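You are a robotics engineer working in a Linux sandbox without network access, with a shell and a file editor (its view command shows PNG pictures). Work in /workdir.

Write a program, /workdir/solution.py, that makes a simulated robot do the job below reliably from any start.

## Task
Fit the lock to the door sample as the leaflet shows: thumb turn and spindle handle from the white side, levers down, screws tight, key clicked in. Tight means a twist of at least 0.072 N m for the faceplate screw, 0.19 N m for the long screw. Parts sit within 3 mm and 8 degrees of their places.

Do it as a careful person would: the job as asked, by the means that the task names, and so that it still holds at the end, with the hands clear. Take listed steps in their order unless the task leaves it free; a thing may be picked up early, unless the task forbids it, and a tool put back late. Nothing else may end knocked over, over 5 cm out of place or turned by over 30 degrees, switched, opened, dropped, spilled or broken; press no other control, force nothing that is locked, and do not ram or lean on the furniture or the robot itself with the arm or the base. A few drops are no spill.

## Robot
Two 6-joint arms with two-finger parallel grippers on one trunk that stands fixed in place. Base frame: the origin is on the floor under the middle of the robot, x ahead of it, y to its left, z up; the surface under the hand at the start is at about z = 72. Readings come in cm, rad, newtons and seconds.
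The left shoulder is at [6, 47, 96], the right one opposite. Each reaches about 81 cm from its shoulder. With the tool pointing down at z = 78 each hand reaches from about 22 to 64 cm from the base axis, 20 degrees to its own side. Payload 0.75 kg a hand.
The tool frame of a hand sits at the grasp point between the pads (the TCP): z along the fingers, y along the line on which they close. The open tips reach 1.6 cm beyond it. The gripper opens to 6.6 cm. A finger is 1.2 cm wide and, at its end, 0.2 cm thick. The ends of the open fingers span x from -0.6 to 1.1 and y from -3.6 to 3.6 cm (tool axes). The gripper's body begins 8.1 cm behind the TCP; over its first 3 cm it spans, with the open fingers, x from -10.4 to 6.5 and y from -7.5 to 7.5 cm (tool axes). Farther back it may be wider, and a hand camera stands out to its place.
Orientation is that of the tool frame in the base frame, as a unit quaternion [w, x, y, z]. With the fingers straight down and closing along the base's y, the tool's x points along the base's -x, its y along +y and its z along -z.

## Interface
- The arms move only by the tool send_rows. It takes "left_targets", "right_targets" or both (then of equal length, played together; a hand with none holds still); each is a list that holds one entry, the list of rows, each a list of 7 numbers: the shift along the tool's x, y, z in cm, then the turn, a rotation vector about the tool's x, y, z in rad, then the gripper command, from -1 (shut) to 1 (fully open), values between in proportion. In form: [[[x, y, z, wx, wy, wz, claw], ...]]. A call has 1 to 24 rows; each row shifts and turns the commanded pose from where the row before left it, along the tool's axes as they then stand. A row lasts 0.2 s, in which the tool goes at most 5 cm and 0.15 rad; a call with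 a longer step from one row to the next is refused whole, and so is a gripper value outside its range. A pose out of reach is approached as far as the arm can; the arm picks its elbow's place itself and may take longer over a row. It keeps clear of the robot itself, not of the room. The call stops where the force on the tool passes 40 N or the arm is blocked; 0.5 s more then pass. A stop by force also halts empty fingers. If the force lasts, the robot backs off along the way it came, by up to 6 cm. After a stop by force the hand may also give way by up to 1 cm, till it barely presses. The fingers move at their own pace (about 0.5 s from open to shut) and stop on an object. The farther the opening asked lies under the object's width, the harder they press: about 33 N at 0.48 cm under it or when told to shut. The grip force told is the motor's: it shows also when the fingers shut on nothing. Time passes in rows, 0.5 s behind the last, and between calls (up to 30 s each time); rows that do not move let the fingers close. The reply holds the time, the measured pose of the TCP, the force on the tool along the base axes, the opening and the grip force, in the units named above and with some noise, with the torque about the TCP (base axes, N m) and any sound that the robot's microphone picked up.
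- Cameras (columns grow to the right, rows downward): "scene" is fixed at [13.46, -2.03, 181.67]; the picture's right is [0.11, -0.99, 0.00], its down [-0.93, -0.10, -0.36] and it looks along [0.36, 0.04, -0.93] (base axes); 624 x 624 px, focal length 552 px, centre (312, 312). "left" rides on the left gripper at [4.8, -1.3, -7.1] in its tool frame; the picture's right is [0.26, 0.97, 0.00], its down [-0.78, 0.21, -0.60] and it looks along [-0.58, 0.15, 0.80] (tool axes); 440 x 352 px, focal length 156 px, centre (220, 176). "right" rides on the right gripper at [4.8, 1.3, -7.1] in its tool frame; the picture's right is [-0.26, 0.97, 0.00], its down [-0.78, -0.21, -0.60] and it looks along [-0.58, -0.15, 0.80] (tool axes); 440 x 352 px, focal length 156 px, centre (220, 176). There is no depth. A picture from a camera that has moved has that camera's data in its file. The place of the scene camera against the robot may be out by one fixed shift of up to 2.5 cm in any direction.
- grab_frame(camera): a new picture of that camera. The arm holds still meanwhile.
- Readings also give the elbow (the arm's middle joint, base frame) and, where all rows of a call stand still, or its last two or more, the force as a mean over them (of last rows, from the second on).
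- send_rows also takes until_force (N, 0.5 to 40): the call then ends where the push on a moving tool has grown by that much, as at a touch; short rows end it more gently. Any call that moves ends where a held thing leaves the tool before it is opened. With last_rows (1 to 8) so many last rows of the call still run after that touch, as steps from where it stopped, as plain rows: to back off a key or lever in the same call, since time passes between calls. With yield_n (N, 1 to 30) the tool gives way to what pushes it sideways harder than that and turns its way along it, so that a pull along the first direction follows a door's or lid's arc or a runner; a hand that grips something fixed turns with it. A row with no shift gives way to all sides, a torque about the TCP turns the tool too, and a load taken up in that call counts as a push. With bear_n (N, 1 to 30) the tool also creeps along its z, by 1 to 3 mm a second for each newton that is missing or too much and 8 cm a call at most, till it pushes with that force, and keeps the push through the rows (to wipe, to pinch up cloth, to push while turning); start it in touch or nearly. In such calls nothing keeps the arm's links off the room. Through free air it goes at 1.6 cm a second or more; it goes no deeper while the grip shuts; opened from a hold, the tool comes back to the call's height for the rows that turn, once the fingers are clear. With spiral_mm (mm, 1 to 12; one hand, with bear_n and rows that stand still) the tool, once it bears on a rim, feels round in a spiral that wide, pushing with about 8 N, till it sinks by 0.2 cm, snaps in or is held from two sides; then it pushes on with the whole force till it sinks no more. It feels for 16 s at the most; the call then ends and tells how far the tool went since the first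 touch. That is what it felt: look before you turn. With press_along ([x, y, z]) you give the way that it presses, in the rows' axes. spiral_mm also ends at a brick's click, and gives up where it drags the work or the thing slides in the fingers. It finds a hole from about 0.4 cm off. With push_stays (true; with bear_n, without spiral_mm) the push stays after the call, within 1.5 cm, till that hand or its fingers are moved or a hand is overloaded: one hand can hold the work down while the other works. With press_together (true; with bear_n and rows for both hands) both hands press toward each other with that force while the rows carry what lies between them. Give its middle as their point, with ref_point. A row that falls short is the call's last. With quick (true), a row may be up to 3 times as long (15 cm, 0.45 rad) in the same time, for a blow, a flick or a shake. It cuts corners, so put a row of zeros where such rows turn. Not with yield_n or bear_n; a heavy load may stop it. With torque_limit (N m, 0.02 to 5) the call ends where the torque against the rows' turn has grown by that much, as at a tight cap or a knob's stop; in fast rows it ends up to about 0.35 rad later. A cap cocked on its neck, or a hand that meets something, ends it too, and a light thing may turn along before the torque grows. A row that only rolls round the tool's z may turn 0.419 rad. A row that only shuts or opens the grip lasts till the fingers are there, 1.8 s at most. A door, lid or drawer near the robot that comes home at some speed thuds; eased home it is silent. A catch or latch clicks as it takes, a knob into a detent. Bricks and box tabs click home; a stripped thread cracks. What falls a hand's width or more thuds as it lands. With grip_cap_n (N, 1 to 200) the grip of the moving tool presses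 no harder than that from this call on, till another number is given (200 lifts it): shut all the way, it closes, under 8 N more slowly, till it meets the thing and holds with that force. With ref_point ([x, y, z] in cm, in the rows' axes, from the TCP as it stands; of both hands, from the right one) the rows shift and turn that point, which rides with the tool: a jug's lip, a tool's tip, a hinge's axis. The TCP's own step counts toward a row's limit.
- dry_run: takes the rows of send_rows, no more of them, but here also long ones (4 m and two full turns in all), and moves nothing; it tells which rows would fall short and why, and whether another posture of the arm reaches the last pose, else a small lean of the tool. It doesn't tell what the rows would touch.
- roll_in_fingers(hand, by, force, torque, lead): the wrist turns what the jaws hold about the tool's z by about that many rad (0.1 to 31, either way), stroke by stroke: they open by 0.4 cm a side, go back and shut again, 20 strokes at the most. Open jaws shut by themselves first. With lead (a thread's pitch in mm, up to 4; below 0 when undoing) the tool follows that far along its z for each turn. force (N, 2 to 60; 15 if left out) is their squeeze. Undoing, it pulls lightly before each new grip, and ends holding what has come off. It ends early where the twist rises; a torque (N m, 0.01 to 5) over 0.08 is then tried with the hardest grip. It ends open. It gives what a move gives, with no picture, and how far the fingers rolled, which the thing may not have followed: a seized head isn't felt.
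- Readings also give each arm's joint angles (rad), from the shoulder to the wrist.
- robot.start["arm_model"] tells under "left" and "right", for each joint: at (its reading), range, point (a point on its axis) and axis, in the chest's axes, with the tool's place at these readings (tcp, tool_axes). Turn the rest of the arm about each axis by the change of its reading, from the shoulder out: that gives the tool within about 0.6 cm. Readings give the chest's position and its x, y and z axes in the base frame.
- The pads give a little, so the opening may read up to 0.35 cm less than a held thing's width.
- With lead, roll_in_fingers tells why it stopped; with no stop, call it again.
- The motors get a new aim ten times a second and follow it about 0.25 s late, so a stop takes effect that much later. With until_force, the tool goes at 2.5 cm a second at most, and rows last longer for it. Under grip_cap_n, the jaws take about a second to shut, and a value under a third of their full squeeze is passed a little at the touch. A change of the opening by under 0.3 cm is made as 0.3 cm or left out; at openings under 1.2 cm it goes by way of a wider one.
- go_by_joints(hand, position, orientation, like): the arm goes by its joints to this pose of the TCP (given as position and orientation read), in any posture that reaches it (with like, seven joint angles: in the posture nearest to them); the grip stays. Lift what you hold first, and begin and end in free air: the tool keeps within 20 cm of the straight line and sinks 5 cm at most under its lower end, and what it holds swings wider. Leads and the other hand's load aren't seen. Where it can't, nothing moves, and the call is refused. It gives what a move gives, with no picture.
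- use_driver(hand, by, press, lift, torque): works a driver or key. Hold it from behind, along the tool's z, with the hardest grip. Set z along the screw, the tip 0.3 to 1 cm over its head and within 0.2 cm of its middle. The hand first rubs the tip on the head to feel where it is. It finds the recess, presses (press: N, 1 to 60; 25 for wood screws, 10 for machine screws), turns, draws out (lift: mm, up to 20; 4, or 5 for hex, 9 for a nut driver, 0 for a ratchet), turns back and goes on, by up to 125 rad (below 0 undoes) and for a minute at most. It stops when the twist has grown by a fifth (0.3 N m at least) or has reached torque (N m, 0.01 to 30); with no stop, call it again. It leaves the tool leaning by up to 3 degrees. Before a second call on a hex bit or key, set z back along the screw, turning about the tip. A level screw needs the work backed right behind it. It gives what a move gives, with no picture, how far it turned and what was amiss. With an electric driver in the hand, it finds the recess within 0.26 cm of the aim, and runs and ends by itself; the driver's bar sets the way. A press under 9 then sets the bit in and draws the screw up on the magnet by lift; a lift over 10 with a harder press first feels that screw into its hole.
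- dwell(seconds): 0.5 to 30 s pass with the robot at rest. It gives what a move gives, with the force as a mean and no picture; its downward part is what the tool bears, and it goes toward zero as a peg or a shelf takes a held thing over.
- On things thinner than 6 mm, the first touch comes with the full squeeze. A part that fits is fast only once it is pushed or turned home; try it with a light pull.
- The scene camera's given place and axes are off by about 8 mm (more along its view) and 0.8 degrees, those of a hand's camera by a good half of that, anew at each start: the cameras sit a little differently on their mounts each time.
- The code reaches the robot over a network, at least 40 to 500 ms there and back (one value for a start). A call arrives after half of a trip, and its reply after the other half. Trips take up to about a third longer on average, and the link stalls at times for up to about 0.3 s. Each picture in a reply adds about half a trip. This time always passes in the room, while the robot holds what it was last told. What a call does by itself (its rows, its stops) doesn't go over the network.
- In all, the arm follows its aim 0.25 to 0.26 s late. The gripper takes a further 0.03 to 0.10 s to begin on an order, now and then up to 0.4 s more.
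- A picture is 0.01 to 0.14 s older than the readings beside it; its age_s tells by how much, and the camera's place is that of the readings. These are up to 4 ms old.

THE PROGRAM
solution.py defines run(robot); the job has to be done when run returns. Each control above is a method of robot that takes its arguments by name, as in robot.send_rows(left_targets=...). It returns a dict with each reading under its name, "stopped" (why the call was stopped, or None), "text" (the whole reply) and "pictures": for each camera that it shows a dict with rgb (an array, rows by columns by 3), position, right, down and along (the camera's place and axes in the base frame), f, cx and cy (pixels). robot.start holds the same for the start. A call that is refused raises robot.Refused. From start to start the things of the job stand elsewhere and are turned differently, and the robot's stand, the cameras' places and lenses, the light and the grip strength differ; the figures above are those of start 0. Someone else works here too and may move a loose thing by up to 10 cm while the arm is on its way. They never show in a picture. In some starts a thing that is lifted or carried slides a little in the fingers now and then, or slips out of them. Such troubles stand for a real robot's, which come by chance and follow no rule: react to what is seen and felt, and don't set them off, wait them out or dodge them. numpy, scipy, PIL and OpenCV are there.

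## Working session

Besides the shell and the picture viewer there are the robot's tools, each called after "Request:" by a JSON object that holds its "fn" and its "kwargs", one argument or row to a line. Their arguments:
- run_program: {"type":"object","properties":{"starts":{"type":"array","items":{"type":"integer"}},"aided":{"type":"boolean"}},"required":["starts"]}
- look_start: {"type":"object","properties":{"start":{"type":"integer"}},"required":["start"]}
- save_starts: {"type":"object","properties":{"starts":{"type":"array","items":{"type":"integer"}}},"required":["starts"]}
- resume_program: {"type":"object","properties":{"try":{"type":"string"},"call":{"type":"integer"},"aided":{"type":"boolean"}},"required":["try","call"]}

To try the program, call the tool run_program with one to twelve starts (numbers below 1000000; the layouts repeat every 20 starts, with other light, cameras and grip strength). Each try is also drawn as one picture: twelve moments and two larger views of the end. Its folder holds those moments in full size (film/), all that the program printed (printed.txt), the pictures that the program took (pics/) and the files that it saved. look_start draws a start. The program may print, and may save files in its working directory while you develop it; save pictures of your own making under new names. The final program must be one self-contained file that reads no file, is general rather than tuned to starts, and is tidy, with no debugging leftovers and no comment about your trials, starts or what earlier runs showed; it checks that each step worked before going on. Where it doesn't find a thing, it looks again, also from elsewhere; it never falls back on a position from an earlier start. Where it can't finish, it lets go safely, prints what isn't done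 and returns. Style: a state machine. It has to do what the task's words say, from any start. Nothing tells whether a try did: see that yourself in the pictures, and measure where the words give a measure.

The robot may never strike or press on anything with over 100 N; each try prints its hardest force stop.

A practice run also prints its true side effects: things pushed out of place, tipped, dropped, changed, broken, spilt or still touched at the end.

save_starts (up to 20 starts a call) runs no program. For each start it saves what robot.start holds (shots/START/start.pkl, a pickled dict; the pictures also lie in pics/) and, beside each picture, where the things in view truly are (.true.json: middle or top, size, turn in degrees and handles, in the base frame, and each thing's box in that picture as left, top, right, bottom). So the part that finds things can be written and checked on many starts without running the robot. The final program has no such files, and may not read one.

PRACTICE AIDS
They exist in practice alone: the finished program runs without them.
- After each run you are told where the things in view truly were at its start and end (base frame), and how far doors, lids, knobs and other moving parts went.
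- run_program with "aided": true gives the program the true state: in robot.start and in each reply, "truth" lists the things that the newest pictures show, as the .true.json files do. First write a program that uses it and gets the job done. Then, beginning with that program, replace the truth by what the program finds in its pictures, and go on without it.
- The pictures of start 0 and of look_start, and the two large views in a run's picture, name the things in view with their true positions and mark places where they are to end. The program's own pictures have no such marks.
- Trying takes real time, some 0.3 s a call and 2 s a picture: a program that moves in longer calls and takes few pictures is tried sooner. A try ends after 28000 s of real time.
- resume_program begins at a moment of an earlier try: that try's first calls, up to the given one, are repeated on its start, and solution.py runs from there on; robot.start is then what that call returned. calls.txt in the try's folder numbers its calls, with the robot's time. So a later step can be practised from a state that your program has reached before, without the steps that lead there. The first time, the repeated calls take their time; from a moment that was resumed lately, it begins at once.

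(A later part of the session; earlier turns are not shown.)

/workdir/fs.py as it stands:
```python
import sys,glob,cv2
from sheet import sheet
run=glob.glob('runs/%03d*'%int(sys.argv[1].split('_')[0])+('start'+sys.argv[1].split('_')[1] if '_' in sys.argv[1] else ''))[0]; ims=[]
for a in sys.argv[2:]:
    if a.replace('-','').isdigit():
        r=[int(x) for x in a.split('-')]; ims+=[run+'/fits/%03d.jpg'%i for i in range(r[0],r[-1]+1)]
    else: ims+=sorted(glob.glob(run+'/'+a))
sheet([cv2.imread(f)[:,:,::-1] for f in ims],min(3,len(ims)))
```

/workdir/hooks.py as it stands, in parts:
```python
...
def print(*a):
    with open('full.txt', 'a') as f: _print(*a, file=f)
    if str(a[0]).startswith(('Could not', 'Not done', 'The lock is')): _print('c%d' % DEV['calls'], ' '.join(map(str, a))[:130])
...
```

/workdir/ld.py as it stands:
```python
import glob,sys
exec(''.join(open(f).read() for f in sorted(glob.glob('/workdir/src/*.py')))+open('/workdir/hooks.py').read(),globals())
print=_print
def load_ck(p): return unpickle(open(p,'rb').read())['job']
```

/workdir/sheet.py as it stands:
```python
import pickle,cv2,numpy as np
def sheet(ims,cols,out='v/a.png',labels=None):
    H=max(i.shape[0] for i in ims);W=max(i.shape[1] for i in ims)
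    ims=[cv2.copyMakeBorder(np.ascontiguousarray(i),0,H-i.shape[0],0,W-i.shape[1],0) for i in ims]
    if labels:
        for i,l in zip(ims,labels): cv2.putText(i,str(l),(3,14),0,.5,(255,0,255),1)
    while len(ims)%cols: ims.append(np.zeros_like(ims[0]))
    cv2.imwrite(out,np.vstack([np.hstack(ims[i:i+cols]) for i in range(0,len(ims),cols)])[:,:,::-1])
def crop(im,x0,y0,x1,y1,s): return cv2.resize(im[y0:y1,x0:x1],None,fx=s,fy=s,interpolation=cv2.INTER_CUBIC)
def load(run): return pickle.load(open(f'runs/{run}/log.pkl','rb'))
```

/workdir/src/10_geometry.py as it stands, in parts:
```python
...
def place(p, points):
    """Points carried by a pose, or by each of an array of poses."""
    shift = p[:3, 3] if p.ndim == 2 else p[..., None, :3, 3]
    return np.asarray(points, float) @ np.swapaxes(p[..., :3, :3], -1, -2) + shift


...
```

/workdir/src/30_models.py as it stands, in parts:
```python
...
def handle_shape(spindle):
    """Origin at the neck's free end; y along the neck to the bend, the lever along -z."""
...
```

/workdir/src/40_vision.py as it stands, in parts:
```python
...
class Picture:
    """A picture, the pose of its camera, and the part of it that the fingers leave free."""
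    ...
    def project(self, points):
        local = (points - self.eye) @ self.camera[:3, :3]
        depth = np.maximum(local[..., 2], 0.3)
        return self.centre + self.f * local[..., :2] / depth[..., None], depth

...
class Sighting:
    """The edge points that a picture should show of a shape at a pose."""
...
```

Request:
{"fn": "run_program", "kwargs": {
  "starts": [100,102,103,104,105,106,107,116]
}}

```text
start 100: the program ran to its end; ended at 1829 s after 753 calls; force stops 0; side effects: none; picture: runs/081_start100/film.png
truly, at the start (base frame, cm): mortise lock middle [51.9, 18.2, 77.5], turned -72.0 degrees; lock cylinder middle [58.0, 41.4, 74.5], turned -154.0 degrees; spindle handle middle [43.4, 37.2, 72.9], turned 12.0 degrees; socket handle middle [35.9, -19.5, 72.9], turned 26.0 degrees; door key middle [68.4, -18.6, 74.4], turned -98.0 degrees; door sample middle [52.0, 0.0, 81.2], turned -90.0 degrees; lock holder middle [51.9, 18.2, 74.0], turned -72.0 degrees
truly, at the end (base frame, cm): mortise lock middle [50.6, 0.2, 87.7], turned -89.0 degrees; lock cylinder middle [46.6, 1.8, 85.4], turned -91.0 degrees; spindle handle middle [54.0, 2.2, 80.5], turned -87.0 degrees; socket handle middle [54.2, -5.4, 80.5], turned 6.0 degrees; door key middle [47.1, -3.1, 85.5], turned -123.0 degrees; faceplate screw middle [40.5, 0.1, 89.7], turned -114.0 degrees; faceplate screw middle [60.7, 0.4, 89.7], turned -24.0 degrees; long screw middle [45.4, 0.2, 88.0], turned -89.0 degrees; screw stand middle [48.9, -37.5, 74.2], turned -57.0 degrees; electric cross screwdriver middle [68.3, -35.2, 87.9], turned -95.0 degrees; way bar (green end pushed in: it drives in; red: o middle [67.9, -35.3, 82.8], slid to 0.5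 (shut -0.5, open 0.5); cylinder rest middle [58.5, 40.4, 73.0], turned -87.0 degrees; lock holder middle [51.9, 18.2, 74.0], turned -72.0 degrees
truly, parts that move: way bar (green end pushed in: it drives in; red: o slides from -5 (shut) to 5 (open) mm: 5 at the start, 5 to 5 on the way, 5 at the end; electric cross screwdriver shaft turns from 0 (shut) to 360 (open) degrees: -0 at the start, -6755.3 to -0 on the way, -6755.3 at the end
c753 The lock is fitted.

start 102: the program ran to its end; ended at 2576 s after 1041 calls; force stops 0; side effects: none; picture: runs/081_start102/film.png
truly, at the start (base frame, cm): mortise lock middle [48.0, 20.5, 77.5], turned -108.0 degrees; lock cylinder middle [66.7, 45.1, 74.5], turned -172.0 degrees; spindle handle middle [46.3, 42.5, 72.9], turned 5.0 degrees; socket handle middle [40.4, -14.0, 72.9], turned -10.0 degrees; door key middle [64.3, -18.7, 74.4], turned -83.0 degrees; faceplate screw middle [41.8, -29.1, 76.8], turned -82.0 degrees; faceplate screw middle [42.4, -33.1, 76.8], turned -82.0 degrees; long screw middle [43.0, -37.0, 75.4], turned -82.0 degrees; door sample middle [57.0, 5.0, 81.2], turned -90.0 degrees; screw stand middle [42.4, -33.1, 74.2], turned -82.0 degrees; electric cross screwdriver middle [57.9, -33.7, 87.9], turned -68.0 degrees; way bar (green end pushed in: it drives in; red: o middle [57.5, -33.9, 82.8], slid to 0.5 (shut -0.5, open 0.5); lock holder middle [48.0, 20.5, 74.0], turned -108.0 degrees; key rest middle [64.3, -18.9, 73.0], turned -83.0 degrees; tool block middle [58.0, -33.6, 75.5], turned -68.0 degrees
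truly, at the end (base frame, cm): mortise lock middle [55.0, 5.1, 87.7], turned -90.0 degrees; lock cylinder middle [51.0, 6.7, 85.4], turned -92.0 degrees; spindle handle middle [58.4, 7.0, 80.5], turned -80.0 degrees; socket handle middle [58.7, -0.6, 80.5], turned -175.0 degrees; door key middle [51.5, 1.8, 85.5], turned -157.0 degrees; faceplate screw middle [45.0, 5.0, 89.7], turned 72.0 degrees; faceplate screw middle [65.2, 5.2, 89.7], turned 118.0 degrees; long screw middle [49.8, 5.1, 88.0], turned 175.0 degrees; electric cross screwdriver middle [58.1, -33.5, 87.9], turned -50.0 degrees; screw stand middle [42.4, -33.1, 74.2], turned -82.0 degrees; tool block middle [57.9, -33.7, 75.5], turned -70.0 degrees; lock holder middle [47.9, 20.4, 74.0], turned -107.0 degrees
truly, parts that move: way bar (green end pushed in: it drives in; red: o slides from -5 (shut) to 5 (open) mm: 5 at the start, 5 to 5 on the way, 5 at the end; electric cross screwdriver shaft turns from 0 (shut) to 360 (open) degrees: -0 at the start, -9186 to -0 on the way, -9186 at the end
c767 Could not snap the socket handle on: the socket handle does not go home
c867 Could not snap the socket handle on: the socket handle does not go home
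c1041 The lock is fitted.

start 103: the program did not end by itself; ended at 119 s after 56 calls; force stops 0; side effects: none; picture: runs/081_start103/film.png
truly, at the start (base frame, cm): mortise lock middle [48.0, 19.2, 77.5], turned -95.0 degrees; lock cylinder middle [62.9, 37.3, 74.5], turned -163.0 degrees; spindle handle middle [48.1, 39.8, 72.9], turned 34.0 degrees; socket handle middle [43.3, -14.2, 72.9], turned -6.0 degrees; door key middle [59.9, -18.6, 74.4], turned -107.0 degrees; faceplate screw middle [44.6, -30.6, 76.8], turned -93.0 degrees; faceplate screw middle [44.4, -34.6, 76.8], turned -93.0 degrees; long screw middle [44.3, -38.6, 75.4], turned -93.0 degrees; lock holder middle [48.0, 19.2, 74.0], turned -95.0 degrees; door sample middle [57.0, 0.0, 81.2], turned -90.0 degrees; screw stand middle [44.4, -34.6, 74.2], turned -93.0 degrees; key rest middle [59.9, -18.7, 73.0], turned -107.0 degrees; electric cross screwdriver middle [58.6, -39.6, 87.9], turned -96.0 degrees; way bar (green end pushed in: it drives in; red: o middle [58.2, -39.5, 82.8], slid to 0.5 (shut -0.5, open 0.5); tool block middle [58.7, -39.6, 75.5], turned -96.0 degrees
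truly, at the end (base frame, cm): mortise lock middle [48.0, 19.2, 77.5], turned -95.0 degrees; lock cylinder middle [62.9, 37.3, 74.5], turned -163.0 degrees; spindle handle middle [48.1, 39.8, 72.9], turned 34.0 degrees; socket handle middle [43.3, -14.2, 72.9], turned -6.0 degrees; door key middle [59.9, -18.6, 74.4], turned -107.0 degrees; electric cross screwdriver middle [58.6, -39.6, 87.9], turned -96.0 degrees; way bar (green end pushed in: it drives in; red: o middle [58.2, -39.5, 82.8], slid to 0.5 (shut -0.5, open 0.5); screw stand middle [44.4, -34.6, 74.2], turned -93.0 degrees; tool block middle [58.7, -39.6, 75.5], turned -96.0 degrees; lock holder middle [48.0, 19.2, 74.0], turned -95.0 degrees
truly, parts that move: way bar (green end pushed in: it drives in; red: o slides from -5 (shut) to 5 (open) mm: 5 at the start, 5 to 5 on the way, 5 at the end

start 104: the program did not end by itself; ended at 890 s after 387 calls; force stops 0; side effects: none; picture: runs/081_start104/film.png
truly, at the start (base frame, cm): mortise lock middle [48.1, 12.3, 77.5], turned -116.0 degrees; lock cylinder middle [65.7, 34.1, 74.5], turned -122.0 degrees; spindle handle middle [50.6, 36.4, 72.9], turned 19.0 degrees; socket handle middle [49.7, -21.6, 72.9], turned 27.0 degrees; door key middle [67.1, -17.9, 74.4], turned -87.0 degrees; faceplate screw middle [44.6, -31.4, 76.8], turned -88.0 degrees; faceplate screw middle [44.7, -35.4, 76.8], turned -88.0 degrees; long screw middle [44.8, -39.4, 75.4], turned -88.0 degrees; door sample middle [57.0, -5.0, 81.2], turned -90.0 degrees; screw stand middle [44.7, -35.4, 74.2], turned -88.0 degrees; lock holder middle [48.1, 12.3, 74.0], turned -116.0 degrees; electric cross screwdriver middle [70.8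, -31.0, 87.9], turned -86.0 degrees
truly, at the end (base frame, cm): mortise lock middle [46.4, -5.2, 87.7], turned -91.0 degrees; lock cylinder middle [42.5, -3.7, 85.4], turned -92.0 degrees; spindle handle middle [50.6, 36.4, 72.9], turned 19.0 degrees; socket handle middle [49.7, -21.6, 72.9], turned 27.0 degrees; door key middle [67.1, -17.9, 74.4], turned -87.0 degrees; faceplate screw middle [36.4, -5.1, 89.7], turned -71.0 degrees; faceplate screw middle [56.6, -5.3, 89.7], turned 121.0 degrees; long screw middle [41.2, -5.1, 88.5], turned 172.0 degrees; electric cross screwdriver middle [70.7, -30.8, 87.9], turned -96.0 degrees; way bar (green end pushed in: it drives in; red: o middle [70.3, -30.8, 82.8], slid to 0.5 (shut -0.5, open 0.5); door sample middle [46.5, -5.2, 81.2], turned -90.0 degrees; electric cross screwdriver shaft middle [71.0, -31.0, 77.5], turned to -4605.9 degrees (shut 0.0, open 360.0); tool block middle [71.0, -31.0, 75.5], turned -86.0 degrees; key rest middle [67.1, -18.1, 73.0], turned -87.0 degrees; screw stand middle [44.8, -35.4, 74.2], turned -88.0 degrees; tape measure middle [92.0, -32.0, 75.3], turned -70.0 degrees
truly, parts that move: way bar (green end pushed in: it drives in; red: o slides from -5 (shut) to 5 (open) mm: 5 at the start, 5 to 5 on the way, 5 at the end; electric cross screwdriver shaft turns from 0 (shut) to 360 (open) degrees: -0 at the start, -4605.9 to -0 on the way, -4605.9 at the end

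start 105: the program did not end by itself; ended at 129 s after 54 calls; force stops 0; side effects: none; picture: runs/081_start105/film.png
truly, at the start (base frame, cm): mortise lock middle [54.8, 26.2, 77.5], turned -106.0 degrees; lock cylinder middle [55.3, 42.5, 74.5], turned -175.0 degrees; spindle handle middle [39.7, 40.7, 72.9], turned -7.0 degrees; socket handle middle [52.7, -14.6, 72.9], turned 21.0 degrees; door key middle [67.0, -17.1, 74.4], turned -93.0 degrees; faceplate screw middle [44.6, -28.0, 76.8], turned -104.0 degrees; faceplate screw middle [43.7, -31.9, 76.8], turned -104.0 degrees; long screw middle [42.7, -35.8, 75.4], turned -104.0 degrees; door sample middle [57.0, 5.0, 81.2], turned -90.0 degrees; electric cross screwdriver middle [57.4, -27.1, 87.9], turned -79.0 degrees; lock holder middle [54.8, 26.2, 74.0], turned -106.0 degrees; way bar (green end pushed in: it drives in; red: o middle [57.0, -27.2, 82.8], slid to 0.5 (shut -0.5, open 0.5); screw stand middle [43.7, -31.9, 74.2], turned -104.0 degrees
truly, at the end (base frame, cm): mortise lock middle [54.8, 26.2, 77.5], turned -106.0 degrees; lock cylinder middle [55.3, 42.5, 74.5], turned -175.0 degrees; spindle handle middle [39.7, 40.7, 72.9], turned -7.0 degrees; socket handle middle [52.7, -14.6, 72.9], turned 21.0 degrees; door key middle [67.0, -17.1, 74.4], turned -93.0 degrees; faceplate screw middle [44.6, -28.0, 76.8], turned -104.0 degrees; electric cross screwdriver middle [57.4, -27.1, 87.9], turned -79.0 degrees; screw stand middle [43.7, -31.9, 74.2], turned -104.0 degrees; cylinder rest middle [55.4, 41.4, 73.0], turned -108.0 degrees; tool block middle [57.6, -27.1, 75.5], turned -79.0 degrees; lock holder middle [54.8, 26.2, 74.0], turned -106.0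 degrees
truly, parts that move: way bar (green end pushed in: it drives in; red: o slides from -5 (shut) to 5 (open) mm: 5 at the start, 5 to 5 on the way, 5 at the end

start 106: the program ran to its end; ended at 2024 s after 865 calls; force stops 1, the hardest at 40 N; side effects: none; picture: runs/081_start106/film.png
truly, at the start (base frame, cm): mortise lock middle [58.0, 28.2, 77.5], turned -99.0 degrees; lock cylinder middle [62.0, 42.2, 74.5], turned -146.0 degrees; spindle handle middle [37.9, 49.0, 72.9], turned 7.0 degrees; socket handle middle [40.4, -8.7, 72.9], turned 0.0 degrees; door key middle [54.3, -10.3, 74.4], turned -63.0 degrees; door sample middle [52.0, 10.0, 81.2], turned -90.0 degrees; screw stand middle [45.0, -23.5, 74.2], turned -76.0 degrees; electric cross screwdriver middle [55.9, -29.0, 87.9], turned -126.0 degrees; key rest middle [54.4, -10.4, 73.0], turned -63.0 degrees; tool block middle [56.0, -29.0, 75.5], turned -126.0 degrees
truly, at the end (base frame, cm): mortise lock middle [49.9, 10.3, 87.7], turned -88.0 degrees; lock cylinder middle [45.9, 11.8, 85.4], turned -90.0 degrees; spindle handle middle [53.4, 12.3, 80.5], turned -93.0 degrees; socket handle middle [53.7, 4.6, 80.5], turned -2.0 degrees; faceplate screw middle [39.8, 10.0, 89.7], turned 169.0 degrees; long screw middle [44.7, 10.1, 88.0], turned 12.0 degrees; electric cross screwdriver middle [56.1, -29.3, 87.9], turned -109.0 degrees; screw stand middle [45.0, -23.5, 74.2], turned -76.0 degrees; tool block middle [56.0, -29.0, 75.5], turned -127.0 degrees; lock holder middle [58.0, 28.2, 74.0], turned -99.0 degrees; door sample middle [49.9, 10.3, 81.2], turned -88.0 degrees
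truly, parts that move: way bar (green end pushed in: it drives in; red: o slides from -5 (shut) to 5 (open) mm: 5 at the start, 5 to 5 on the way, 5 at the end; electric cross screwdriver shaft turns from 0 (shut) to 360 (open) degrees: -0 at the start, -6856 to -0 on the way, -6855.9 at the end
c113 Could not put the lock into its mortise: stopped in row 7 (left hand): the held thing left the tool; the commanded pose is now the
c577 Could not put the spindle handle in from the white side: stopped in row 12 (left hand): the held thing left the tool; the commande
c865 The lock is fitted.

start 107: the program ran to its end; ended at 1766 s after 767 calls; force stops 1, the hardest at 40 N; side effects: none; picture: runs/081_start107/film.png
truly, at the start (base frame, cm): mortise lock middle [54.2, 16.2, 77.5], turned -78.0 degrees; lock cylinder middle [57.5, 32.1, 74.5], turned -174.0 degrees; spindle handle middle [44.7, 33.9, 72.9], turned -8.0 degrees; socket handle middle [40.8, -21.8, 72.9], turned 27.0 degrees; door key middle [62.3, -28.9, 74.4], turned -91.0 degrees; lock holder middle [54.2, 16.2, 74.0], turned -78.0 degrees; door sample middle [57.0, -5.0, 81.2], turned -90.0 degrees; cylinder rest middle [57.6, 31.0, 73.0], turned -107.0 degrees; screw stand middle [44.4, -35.0, 74.2], turned -94.0 degrees
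truly, at the end (base frame, cm): mortise lock middle [55.1, -5.3, 87.7], turned -88.0 degrees; lock cylinder middle [51.0, -3.9, 85.4], turned -91.0 degrees; spindle handle middle [58.5, -3.3, 80.5], turned -92.0 degrees; door key middle [51.6, -8.8, 85.5], turned -72.0 degrees; faceplate screw middle [44.9, -5.6, 89.7], turned -169.0 degrees; faceplate screw middle [65.1, -5.0, 89.7], turned 120.0 degrees; long screw middle [49.9, -5.5, 88.0], turned 169.0 degrees; screw stand middle [44.5, -35.1, 74.2], turned -94.0 degrees; electric cross screwdriver middle [71.2, -36.1, 87.9], turned -64.0 degrees; cylinder rest middle [57.6, 31.0, 73.0], turned -107.0 degrees; way bar (green end pushed in: it drives in; red: o middle [70.8, -36.3, 82.8], slid to 0.5 (shut -0.5, open 0.5)
truly, parts that move: way bar (green end pushed in: it drives in; red: o slides from -5 (shut) to 5 (open) mm: 5 at the start, 5 to 5 on the way, 5 at the end; electric cross screwdriver shaft turns from 0 (shut) to 360 (open) degrees: -0 at the start, -7038 to -0 on the way, -7038 at the end
c767 The lock is fitted.

start 116: the program ran to its end; ended at 2342 s after 1051 calls; force stops 1, the hardest at 40 N; side effects: none; picture: runs/081_start116/film.png
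truly, at the start (base frame, cm): mortise lock middle [53.9, 23.6, 77.5], turned -98.0 degrees; lock cylinder middle [70.4, 36.3, 74.5], turned -141.0 degrees; spindle handle middle [52.6, 41.7, 72.9], turned 29.0 degrees; socket handle middle [50.1, -8.9, 72.9], turned 9.0 degrees; door key middle [60.5, -19.6, 74.4], turned -74.0 degrees; faceplate screw middle [44.1, -23.1, 76.8], turned -54.0 degrees; faceplate screw middle [46.5, -26.3, 76.8], turned -54.0 degrees; long screw middle [48.8, -29.5, 75.4], turned -54.0 degrees; screw stand middle [46.5, -26.3, 74.2], turned -54.0 degrees; lock holder middle [53.9, 23.6, 74.0], turned -98.0 degrees; door sample middle [62.0, 5.0, 81.2], turned -90.0 degrees; electric cross screwdriver middle [61.8, -34.7, 87.9], turned -59.0 degrees; key rest middle [60.6, -19.7, 73.0], turned -74.0 degrees; way bar (green end pushed in: it drives in; red: o middle [61.4, -34.9, 82.8], slid to 0.5 (shut -0.5, open 0.5)
truly, at the end (base frame, cm): mortise lock middle [61.7, 5.6, 87.7], turned -91.0 degrees; lock cylinder middle [57.8, 7.0, 85.4], turned -92.0 degrees; spindle handle middle [65.2, 7.4, 80.5], turned -91.0 degrees; socket handle middle [47.5, -14.3, 73.0], turned 112.0 degrees; door key middle [60.5, -19.6, 74.4], turned -74.0 degrees; faceplate screw middle [51.7, 5.6, 89.7], turned -134.0 degrees; faceplate screw middle [71.9, 5.4, 89.7], turned 156.0 degrees; long screw middle [56.5, 5.6, 88.0], turned 10.0 degrees; electric cross screwdriver middle [61.7, -34.7, 87.9], turned -41.0 degrees; screw stand middle [46.5, -26.3, 74.2], turned -54.0 degrees; lock holder middle [53.9, 23.6, 74.0], turned -98.0 degrees; tool block middle [61.9, -34.5, 75.5], turned -60.0 degrees
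truly, parts that move: way bar (green end pushed in: it drives in; red: o slides from -5 (shut) to 5 (open) mm: 5 at the start, 5 to 5 on the way, 5 at the end; electric cross screwdriver shaft turns from 0 (shut) to 360 (open) degrees: -0 at the start, -6935.4 to -0 on the way, -6935.4 at the end
c782 Could not snap the socket handle on: the socket handle does not go home
c824 Could not recover from trouble: the door sample is nowhere to be seen
c854 Could not recover from trouble: the door sample is nowhere to be seen
c884 Could not recover from trouble: the door sample is nowhere to be seen
c914 Could not recover from trouble: the door sample is nowhere to be seen
c945 Could not recover from trouble: the door sample is nowhere to be seen
c975 Could not recover from trouble: the door sample is nowhere to be seen
c1051 Not done: snap the socket handle on; click the key in; slide the door sample back; take the hands clear
```

```bash
cd /workdir; for s in 103 104 105; do echo "--- $s"; tail -5 runs/081_start$s/full.txt | cut -c1-400; cat runs/081_start$s/printed.txt | tail -5; tail -3 runs/081_start$s/calls.txt; ls runs/081_start$s | tr '\n' ' '; done
```

```text
--- 103
 noted door sample [56.8  1.3 72. ] -1
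== FIND_THINGS  call 32  t=74.0  cpu 11
 noted leaflet [81.2 33.5 72. ] 1
 noted driver [ 58.6 -40.1  72.6] -7
 noted lock [47.9 18.9 80.3] -5
54 115.5 s send_rows
55 115.7 s grab_frame
56 119.1 s send_rows
calls.txt ck_FIND_DOOR.pkl ck_FIND_THINGS.pkl film film.png fits full.txt pics printed.txt solution.py --- 104
== SET_LONG  call 345  t=799.4  cpu 224
 took r long screw w0.79 91/30d q[-0.2  0.7  1.9 -2.1 -1.3  0.6]
 enter [-0.1   0.06 -0.19] [0.   0.01 0.32] -10/29d
 haul left 0.02
== DRIVE_LONG  call 384  t=879.8  cpu 241
385 887.9 s send_rows
386 889.9 s send_rows
387 890.1 s grab_frame
calls.txt ck_CYLINDER.pkl ck_DOOR_IN_REACH.pkl ck_DRIVE_FAR.pkl ck_DRIVE_LONG.pkl ck_DRIVE_NEAR.pkl ck_FIND_DOOR.pkl ck_FIND_THINGS.pkl ck_LOCK.pkl ck_SET_FAR.pkl ck_SET_LONG.pkl ck_SET_NEAR.pkl ck_STOW.pkl film film.png fits full.txt pics printed.txt solution.py --- 105
== FIND_DOOR  call 0  t=0  cpu 3
 noted door sample [58.2  5.6 72. ] -1
== FIND_THINGS  call 30  t=77.4  cpu 10
 noted leaflet [86. 37. 72.] -5
52 124.2 s send_rows
53 124.7 s grab_frame
54 128.3 s send_rows
calls.txt ck_FIND_DOOR.pkl ck_FIND_THINGS.pkl film film.png fits full.txt pics printed.txt solution.py 
```

```bash
cd /workdir && for s in 100 102 103 104 105 106 107 116; do echo $s $(stat -c '%y' runs/081_start$s/ck_FIND_DOOR.pkl runs/081_start$s/full.txt runs/081_start$s/calls.txt runs/081_start$s/film.png | cut -c12-19); done; free -m; cat /sys/fs/cgroup/memory.max /sys/fs/cgroup/memory.peak /sys/fs/cgroup/memory.events 2>&1; df -h /workdir /tmp | cat; du -sh runs; dmesg 2>&1 | tail -5; ps aux --sort=-rss | head -5 | cut -c1-200
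```

```text
100 10:32:12 11:10:21 00:00:00 00:00:00
102 10:32:12 11:29:37 00:00:00 00:00:00
103 10:31:59 10:34:24 00:00:00 00:00:00
104 10:32:10 10:52:09 00:00:00 00:00:00
105 10:31:59 10:33:36 00:00:00 00:00:00
106 10:32:00 11:13:26 00:00:00 00:00:00
107 10:32:00 11:13:50 00:00:00 00:00:00
116 10:32:11 11:22:53 00:00:00 00:00:00
               total        used        free      shared  buff/cache   available
Mem:            3984         344        3600          13         271        3640
Swap:              0           0           0
cat: /sys/fs/cgroup/memory.max: No such file or directory
cat: /sys/fs/cgroup/memory.peak: No such file or directory
cat: /sys/fs/cgroup/memory.events: No such file or directory
Filesystem      Size  Used Avail Use% Mounted on
/dev/vda        252G  6.3G   75G   8% /
/dev/vda        252G  6.3G   75G   8% /
4.7G	runs
bash: line 223: dmesg: command not found
USER       PID %CPU %MEM    VSZ   RSS TTY      STAT START   TIME COMMAND
root         1  0.4  0.3  66140 13532 ?        S<Ll 06:03   1:27 /process_api --firecracker-init --addr 0.0.0.0:2024 --max-ws-buffer-size 32768 --block-local-connections --log-vsock-port 5002 --contro
agent     6324  0.0  0.1   7112  4232 ?        R    11:36   0:00 ps aux --sort=-rss
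agent     1609  0.0  0.0   6084  3504 ?        Ss   06:04   0:00 bash /dev/fd/3
```

```bash
cd /workdir && for s in 102 116; do sed -n '/== ROOM_FOR_SOCK/,/== KEY/p' runs/081_start$s/full.txt | grep -v '^Could\|SHIFT' | cut -c1-220 | head -50; done; grep -B2 -A6 'TROUBLE' runs/081_start106/full.txt | grep -v '^Could' | cut -c1-200; grep 'stopped' runs/081_start10[67]/full.txt | cut -c1-250
```

```text
== ROOM_FOR_SOCKET  call 639  t=1632.8  cpu 415
== SOCKET  call 639  t=1632.8  cpu 415
 took r socket handle w1.80 -162/90u q[0.8 0.7 1.7 0.  0.8 1. ]
 took l socket handle w1.60 -123/27u q[0.5 0.6 1.4 1.2 1.5 0.2]
 took r socket handle w1.70 40/13u q[ 1.1  0.4  1.5  1.5 -0.4  1.6]
 enter [ 0.18  0.08 -0.27] [ 0.15 -0.03  0.3 ] 89/37u
 enter [ 0.11  0.04 -0.21] [ 0.29 -0.    0.12] 90/36u
 enter [ 0.19  0.07 -0.34] [0.51 0.11 0.12] 90/36u
 stirred 0.25 -> [-0.74 -0.16 -0.76]
 stirred 0.14999999999999997 -> [ 0.02  0.15 -1.32]
 stirred 0.19999999999999998 -> [ 0.02  0.11 -1.32]
 stirred 0.25 -> [ 0.05  0.21 -1.21]
 slide 1.45@0(-1,0) 1.40@0(0,1) 1.38@1(1,3) 1.32@3(1,4) 1.31@3(0,3) 1.30@4(0,3) 1.32@4(0,1) 1.31@5(0,2) 1.31@6(0,2) 1.26@6(0,2) 1.26@6(1,3)
  fit314 c764 r spindle handle 0.00/0 [0.00 0.00 0.00 | 0.0 0.0 0.0] chi 0.0 UNSEEN
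 seat [-0.04  0.11 -1.46] []
 TROUBLE c767 the socket handle does not go home < fit_level fit_socket
 haul left -1.03
 regain True
 enter [ 0.08 -0.11 -0.31] [ 0.39 -0.14  0.03] 89/38u
 enter [-0.04  0.03 -0.32] [0.2  0.06 0.24] 89/38u
 enter [-0.12 -0.13 -0.23] [0.12 0.09 0.31] 90/39u
 stirred 0.14999999999999997 -> [-0.    0.42 -0.78]
 stirred 0.19999999999999998 -> [-0.01  0.34 -0.74]
 stirred 0.25 -> [-0.19  0.28 -0.47]
 stirred 0.26 -> [-0.14  0.44 -0.37]
 slide 1.33@0(-1,1) 0.97@1(-1,1) 0.94@0(0,1) 0.82@2(0,4) 0.82@1(0,5) 0.81@3(0,5) 0.81@4(0,5) 0.76@4(-0,4) 0.76@5(-0,4) 0.75@6(-0,4) 0.72@6(0,4) 0.71@6(0,4) 0.46@6(-2,3) 0.45@6(-2,3)
 press 0.36@1(-1,4)
  fit348 c864 r spindle handle 0.00/0 [0.00 0.00 0.00 | 0.0 0.0 0.0] chi 0.0 UNSEEN
 seat [ 0.05  0.09 -0.94] []
 TROUBLE c867 the socket handle does not go home < fit_level fit_socket
 haul left 0.14
 regain True
 enter [-0.09  0.2  -0.32] [0.1  0.16 0.25] 91/41u
 enter [-0.   -0.03 -0.3 ] [0.01 0.1  0.51] 91/41u
 slide 0.99@0(-1,-0) 0.52@0(0,0) 0.33@0(0,2)
  [925] heard: snap
 press 0.30@1(1,3) 0.28@3(0,3) 0.28@4(0,3) 0.27@6(-0,2)
  fit376 c930 r spindle handle 0.00/0 [0.00 0.00 0.00 | 0.0 0.0 0.0] chi 0.0 UNSEEN
 seat [-0.    0.08 -0.38] []
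 final [ 0.02  0.01 -0.23]
== KEY  call 938  t=2343.4  cpu 544
== ROOM_FOR_SOCKET  call 646  t=1431.4  cpu 376
 took l door sample w3.87 0/60d q[ 0.9  0.8  1.  -0.5  1.1  1.1]
 hauling [-5.9,-0.0,-0.0]~4/F25 [-5.8,-0.1,-0.0]~5/F30 [-5.5,-0.1,-0.1]~6/F27 [-5.3,-0.1,-0.1]~7/F32 [-4.9,-0.0,-0.1]~8/F25 [-3.9,0.4,-0.1]~8/F23 [-2.7,0.7,-0.1]~7/F28 [-1.6,0.7,-0.1]~6/F28 [-0.8,0.5,-0.1]~5/F29 [-0.2,0.
 haul left 0.11
 noted door sample [52.2  5.5 72. ] -1
 shifted [-6.  0.] -> [52.39  5.55]
== SOCKET  call 679  t=1500.6  cpu 381
 took r socket handle w1.79 9/75d q[ 0.8  0.9  1.3 -0.2  0.8  0.7]
 took l socket handle w1.59 -106/37u q[0.5 0.6 1.2 0.9 1.3 0.4]
 took r socket handle w1.66 118/15u q[0.5 0.6 1.3 1.3 1.5 1.1]
 enter [ 0.    0.07 -0.25] [0.27 0.09 0.29] 87/37u
 enter [ 0.14  0.05 -0.15] [0.49 0.2  0.13] 88/37u
 enter [ 0.13 -0.05 -0.23] [0.21 0.05 0.3 ] 88/37u
 stirred 0.25 -> [-0.33 -0.13 -0.74]
 slide 0.55@1(-2,-0) 0.40@0(-0,3)
 press 0.34@2(-0,4)
  fit304 c773 r spindle handle 0.00/0 [0.00 0.00 0.00 | 0.0 0.0 0.0] chi 0.0 UNSEEN
 seat [-0.06  0.03 -0.58] []
  [777] stopped in row 7 (right hand): the force on the tool passed its limit at 40 N (the readings are from after the stop); the commanded pose is now the measured one
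 squeezed [1.92 0.25 0.03]
 TROUBLE c782 the socket handle does not go home < fit_level fit_socket
 haul left -0.90
 regain True
 TROUBLE c824 the door sample is nowhere to be seen < locate find_door recover
 regain True
 TROUBLE c854 the door sample is nowhere to be seen < locate find_door recover
 regain True
 TROUBLE c884 the door sample is nowhere to be seen < locate find_door recover
 regain True
 TROUBLE c914 the door sample is nowhere to be seen < locate find_door recover
 regain True
 TROUBLE c945 the door sample is nowhere to be seen < locate find_door recover
 regain True
 TROUBLE c975 the door sample is nowhere to be seen < locate find_door recover
 regain True
 TROUBLE c1005 the door sample is nowhere to be seen < locate find_door recover give_up
 took l door sample w3.87 -2/40d q[ 1.1  0.6  1.5 -1.1  0.9  1.8]
 hauling [7.9,-0.2,0.0]~4/F23 [7.8,0.1,0.1]~5/F25 [6.5,-0.5,0.0]~5/F18 [5.8,-0.3,-0.0]~5/F23 [5.2,-0.2,0.0]~5/F21 [4.3,-0.2,0.0]~5/F21 [3.5,-0.2,-0.0]~5/F24 [2.7,-0.1,-0.0]~5/F24 [1.8,-0.1,-0.0]~5/F24 [1.2,0.0,-0.0]~6/F2
 haul left 0.06
 noted door sample [60.6  5.1 72. ] -2
 shifted [ 7.96 -0.34] -> [60.77  5.43]
Not done: snap the socket handle on; click the key in; slide the door sample back; take the hands clear
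== END  call 1051  t=2342.2  cpu 623
cpu 623
 took l lock w3.58 -98/80d q[ 0.3  0.8  1.1  0.2  1.2 -1.5]
  [112] stopped in row 7 (left hand): the held thing left the tool; the commanded pose is now the measured one
 TROUBLE c113 stopped in row 7 (left hand): the held thing left the tool; the commanded pose is now the measured one < send follow line pick fetch fit_lock
  fit31 c143 r door sample 0.78/6 [0.00 -0.05 -0.06 | -0.1 -0.0 -0.0] chi 0.3 UNSEEN
  fit32 c145 r door sample 0.00/0 [0.00 0.00 0.00 | 0.0 0.0 0.0] chi 0.0 UNSEEN
 noted lock [58.1 29.1 80.3] -8
 took l lock w3.58 -96/80d q[ 0.3  0.8  1.1  0.2  1.2 -1.5]
  fit41 c170 lr lock 0.78/682 [-0.03 0.01 -0.45 | 0.1 -0.2 0.2] chi 3.1 SHIFT(0.61)
--
 took l spindle handle w1.80 -150/90u q[-0.5  0.4  2.2  0.   0.5 -0.5]
  [576] stopped in row 12 (left hand): the held thing left the tool; the commanded pose is now the measured one
 TROUBLE c577 stopped in row 12 (left hand): the held thing left the tool; the commanded pose is now the measured one < send follow travel hand_over fetch fit_level fit_spindle
  fit244 c607 r door sample 0.76/6 [0.02 -0.31 -0.08 | -0.1 -0.0 0.1] chi 0.7 SHIFT(0.68) UNSEEN
  fit245 c609 r door sample 0.92/7 [-0.19 -0.19 -0.06 | -0.1 0.0 -0.6] chi 0.8 UNSEEN
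 noted spindle handle [44.1 46.3 73. ] 17
 took l spindle handle w1.80 -64/90d q[-0.1  0.6  1.9  0.   0.6  0.2]
  fit252 c632 rl spindle handle 0.74/357 [-0.03 0.08 0.03 | -0.7 0.8 -1.1] chi 6.9
--
== KEY  call 790  t=1870.7  cpu 478
 took r key w2.45 66/74u q[0.6 1.  0.9 0.1 1.  1.6]
 TROUBLE c807 the left arm finds no place to look from < vantage watch oversee fit_level fit_key
 BLIND
  fit326 c808 r cylinder 0.78/6 [0.03 0.02 0.01 | 0.1 0.1 0.3] chi 0.7 UNSEEN
 enter [ 0.01 -0.01 -0.26] [ 0.14 -0.    0.52] 45/74u
 slide 1.78@1(-1,-0) 1.49@0(1,0) 1.16@0(1,0) 0.92@0(1,0) 0.77@1(1,0) 0.69@2(1,0) 0.61@3(1,1) 0.42@4(0,0)
  [826] heard: snap
 press 0.38@2(0,0) 0.34@3(1,0) 0.21@5(1,1) 0.06@7(0,0)
runs/081_start106/full.txt:  [112] stopped in row 7 (left hand): the held thing left the tool; the commanded pose is now the measured one
runs/081_start106/full.txt: TROUBLE c113 stopped in row 7 (left hand): the held thing left the tool; the commanded pose is now the measured one < send follow line pick fetch fit_lock
runs/081_start106/full.txt:Could not put the lock into its mortise: stopped in row 7 (left hand): the held thing left the tool; the commanded pose is now the measured one
runs/081_start106/full.txt:  [576] stopped in row 12 (left hand): the held thing left the tool; the commanded pose is now the measured one
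runs/081_start106/full.txt: TROUBLE c577 stopped in row 12 (left hand): the held thing left the tool; the commanded pose is now the measured one < send follow travel hand_over fetch fit_level fit_spindle
runs/081_start106/full.txt:Could not put the spindle handle in from the white side: stopped in row 12 (left hand): the held thing left the tool; the commanded pose is now the measured one
runs/081_start106/full.txt:  [780] heard: snap | stopped in row 8 (right hand): the force on the tool passed its limit at 40 N (the readings are from after the stop); the commanded pose is now the measured one
runs/081_start107/full.txt:  [659] heard: snap | stopped in row 5 (left hand): the force on the tool passed its limit at 40 N (the readings are from after the stop); the commanded pose is now the measured one
```

```bash
cd /workdir && cat > fl.py <<'E'
import pickle,sys,glob
r,s=sys.argv[1].split('_'); P=pickle.load(open('runs/%03d_start%s/fits.pkl'%(int(r),s),'rb'))
print(' '.join('%d%s:%s%.2f'%(p['n'],p['arm'][0],p['name'][:3],p['support']) for p in P if int(sys.argv[2])<=p['n']<=int(sys.argv[3]) and (len(sys.argv)>4 or p['name'][:3]!='doo')))
E
python3 fl.py 81_102 275 380; python3 fl.py 81_116 268 312
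```

```text
275l:soc0.84 276r:soc0.84 277l:soc0.86 278r:soc0.86 279r:soc0.80 280l:soc0.80 281r:soc0.84 282l:soc0.84 283r:soc0.88 284l:soc0.88 287r:spi0.69 288l:spi0.69 289r:soc0.85 290l:soc0.85 293r:spi0.80 294l:spi0.80 295r:soc0.78 296l:soc0.78 299r:spi0.80 300l:spi0.80 301r:soc0.82 302l:soc0.82 305r:spi0.81 306l:spi0.81 307r:soc0.78 308l:soc0.78 310l:spi0.75 312l:spi0.75 314r:spi0.00 315r:soc0.77 316r:soc0.85 317l:soc0.85 321r:spi0.68 322l:spi0.68 323r:soc0.83 324l:soc0.83 327r:spi0.82 328l:spi0.82 329r:soc0.71 330l:soc0.71 333r:spi0.72 334l:spi0.72 335r:soc0.76 336l:soc0.76 339r:spi0.67 340l:spi0.67 341r:soc0.73 342l:soc0.73 344l:spi0.67 346l:spi0.68 348r:spi0.00 349r:soc0.76 350r:soc0.79 351l:soc0.79 355r:spi0.75 356l:spi0.75 357r:soc0.80 358l:soc0.80 361r:spi0.76 362l:spi0.76 363r:soc0.77 364l:soc0.77 367r:spi0.72 368l:spi0.72 369r:soc0.79 370l:soc0.79 372l:spi0.68 374l:spi0.66 376r:spi0.00 377r:soc0.73 380r:soc0.77
268r:soc0.82 269r:soc0.82 270l:soc0.82 271r:soc0.83 272l:soc0.83 273r:soc0.85 274l:soc0.85 277r:spi0.64 278l:spi0.64 279r:soc0.75 280l:soc0.75 283r:spi0.74 284l:spi0.74 285r:soc0.69 286l:soc0.69 289r:spi0.69 290l:spi0.69 291r:soc0.71 292l:soc0.71 295r:spi0.73 296l:spi0.73 297r:soc0.68 298l:soc0.68 300l:spi0.70 302l:spi0.66 304r:spi0.00 305r:soc0.77 306r:soc0.81 307l:soc0.81 309r:soc0.70 310l:soc0.70 311r:soc0.76 312l:soc0.76
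```

```bash
cd /workdir && cat > zs.py <<'E'
# zs.py RUN_START point_name n... : zoom round the spindle tip with fitted models
from ld import *
from sheet import sheet
r,s=sys.argv[1].split('_'); d='runs/%03d_start%s'%(int(r),s); P={p['n']:p for p in pickle.load(open(d+'/fits.pkl','rb'))}
sh={'spindle handle':handle_shape(True),'socket handle':handle_shape(False)}; ims=[]
for n in map(int,sys.argv[2:]):
    p=P[n]; q=Picture(dict(rgb=cv2.imdecode(p['rgb'],1),f=p['f'],cx=220,cy=176),p['camera'])
    tip=place(p['pose'],(0,-7.6,0) if 'spi' in p['name'] else (0,0,0)); (u,v),dep=q.project(tip); R=int(3.3*p['f']/dep); u=int(np.clip(u,R,440-R)); v=int(np.clip(v,R,352-R)); k=440/(2*R)
    im=cv2.resize(q.rgb[v-R:v+R,u-R:u+R].astype(np.uint8),(440,440),interpolation=cv2.INTER_CUBIC)
    for m in (n,n+2):
        if P[m]['name'] in sh and P[m]['arm']==p['arm'] and (m==n or P[m]['name']!=p['name']):
            q.camera=P[m]['camera']; S=Sighting(q,sh[P[m]['name']],P[m]['pose'],P[m]['solids'])
            for a,b in S.pixels: cv2.circle(im,(int(((a-u+R+.5)*k-.5)*8),int(((b-v+R+.5)*k-.5)*8)),8,(255,0,0),-1,cv2.LINE_AA,3)
    cv2.putText(im,'%d d%.0f'%(n,dep),(3,14),0,.5,(255,255,0),1); ims.append(im)
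sheet(ims,4)
E
python3 zs.py 81_102 293 294 299 300 305 306 327 328 361 362 367 368
```

```text
(no output)
```

View /workdir/v/a.png

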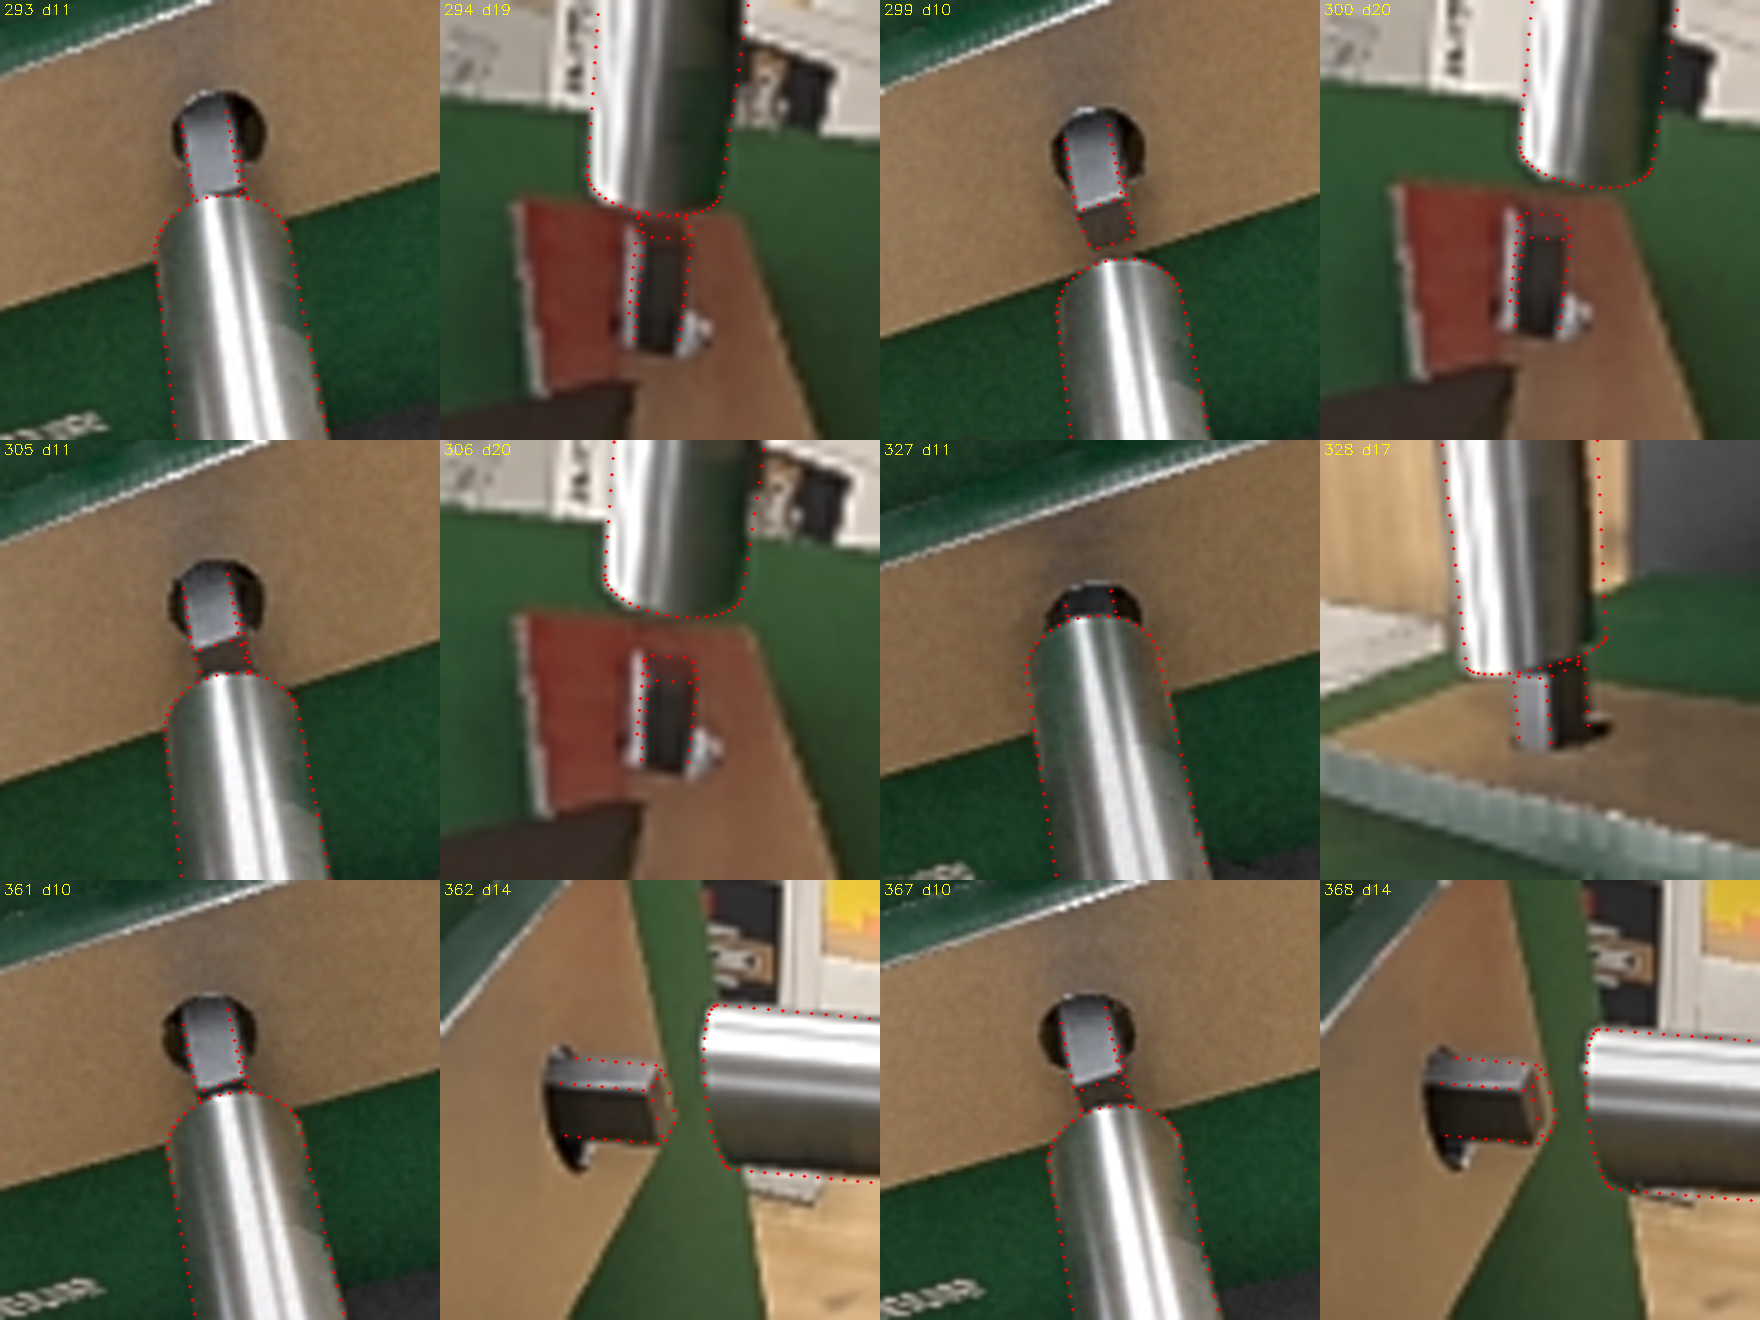

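```bash
cd /workdir && for s in 078_start81 078_start98 081_start100 081_start106 081_start107; do echo $s; sed -n '/== SOCKET/,/== KEY/p' runs/$s/full.txt | grep -v '^Could\|  fit\|took\|==' | cut -c1-200; done; grep -A14 '777\]' runs/081_start116/full.txt | cut -c1-150; sed -n 772,784p runs/081_start116/calls.txt; python3 fs.py 81_116 303 306 307 308
```

```text
078_start81
 enter [ 0.02  0.06 -0.24] [0.01 0.02 0.62] 90/37u
 slide 0.61@1(-0,0) 0.26@0(1,1)
 press 0.26@2(1,2) 0.24@3(2,2) 0.23@5(2,2) 0.23@6(2,2)
 seat [ 0.14  0.11 -0.29] []
  [624] heard: snap
 squeezed [ 0.16  0.19 -0.24]
 final [ 0.04  0.01 -0.12]
078_start98
 enter [-0.07 -0.05 -0.23] [0.03 0.06 0.44] 90/37u
 slide 0.83@1(-0,-0) 0.25@0(0,0)
 press 0.24@2(1,1) 0.24@3(1,1) 0.24@5(1,1) 0.24@6(1,0)
 seat [ 0.04  0.05 -0.22] []
  [640] heard: snap | stopped in row 4 (left hand): the force on the tool passed its limit at 40 N (the readings are from after the stop); the commanded pose is now the measured one
 squeezed [0.2  0.42 0.17]
 final [ 0.02  0.01 -0.06]
081_start100
 enter [ 0.11 -0.08 -0.12] [0.31 0.1  0.25] 91/37u
 enter [ 0.02 -0.05 -0.19] [-0.05  0.06  0.43] 92/37u
 slide 1.01@0(-1,-0) 0.58@0(-0,1) 0.33@0(1,1)
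 press 0.34@1(1,1) 0.34@3(1,1) 0.33@4(1,1) 0.32@6(1,1)
 seat [ 0.06  0.11 -0.36] []
  [636] heard: snap
 squeezed [-0.02  0.32 -0.09]
 final [ 0.02  0.05 -0.53]
081_start106
 enter [-0.08 -0.01 -0.24] [ 0.05 -0.03  0.47] 92/37u
 slide 0.89@1(-1,0) 0.34@0(1,2)
 press 0.34@2(1,2) 0.31@3(1,3) 0.30@5(1,3) 0.30@6(1,4)
 seat [ 0.01  0.22 -0.4 ] []
  [780] heard: snap | stopped in row 8 (right hand): the force on the tool passed its limit at 40 N (the readings are from after the stop); the commanded pose is now the measured one
 squeezed [0.57 0.33 0.19]
 final [ 0.03  0.01 -0.18]
081_start107
  [579] right hand out of reach, approached as far as the arm can: row 4 (row 4: the arm can't take that pose from this posture; short by 0.8 cm and 0.052 rad)
 enter [ 0.13 -0.04 -0.27] [0.2  0.07 0.16] 91/38u
 enter [ 0.03  0.01 -0.28] [0.21 0.11 0.31] 91/38u
 stirred 0.14999999999999997 -> [-0.12  0.06 -0.31]
 slide 1.64@0(1,2) 1.62@2(1,2) 0.91@3(-1,3) 0.81@2(0,5) 0.78@3(1,5) 0.77@4(0,4)
 press 0.30@1(-1,1) 0.30@3(-0,1) 0.30@4(-0,1) 0.29@6(-0,1)
 seat [-0.02  0.05 -0.54] []
  [659] heard: snap | stopped in row 5 (left hand): the force on the tool passed its limit at 40 N (the readings are from after the stop); the commanded pose is now the measured one
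 squeezed [ 1.3   0.41 -0.42]
 final [-0.01  0.01 -0.25]
  [777] stopped in row 7 (right hand): the force on the tool passed its limit at 40 N (the readings are from after the stop); the commanded pose is no
 squeezed [1.92 0.25 0.03]
 TROUBLE c782 the socket handle does not go home < fit_level fit_socket
Could not snap the socket handle on: the socket handle does not go home
 haul left -0.90
 regain True
  fit308 c799 l door sample 0.68/309 [1.92 0.18 -0.16 | 0.2 -0.1 1.8] chi 4.4 SHIFT(0.55) UNSEEN
 TROUBLE c824 the door sample is nowhere to be seen < locate find_door recover
Could not recover from trouble: the door sample is nowhere to be seen
 regain True
 TROUBLE c854 the door sample is nowhere to be seen < locate find_door recover
Could not recover from trouble: the door sample is nowhere to be seen
 regain True
 TROUBLE c884 the door sample is nowhere to be seen < locate find_door recover
Could not recover from trouble: the door sample is nowhere to be seen
772 1687.6 s send_rows
773 1687.7 s grab_frame
774 1692.2 s send_rows
775 1695.7 s send_rows
776 1699.1 s send_rows
777 1701.1 s send_rows
778 1701.9 s go_by_joints
779 1702.8 s go_by_joints
780 1703.6 s send_rows
781 1704.9 s send_rows
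782 1706.7 s send_rows
783 1707.6 s go_by_joints
784 1708.4 s go_by_joints
```

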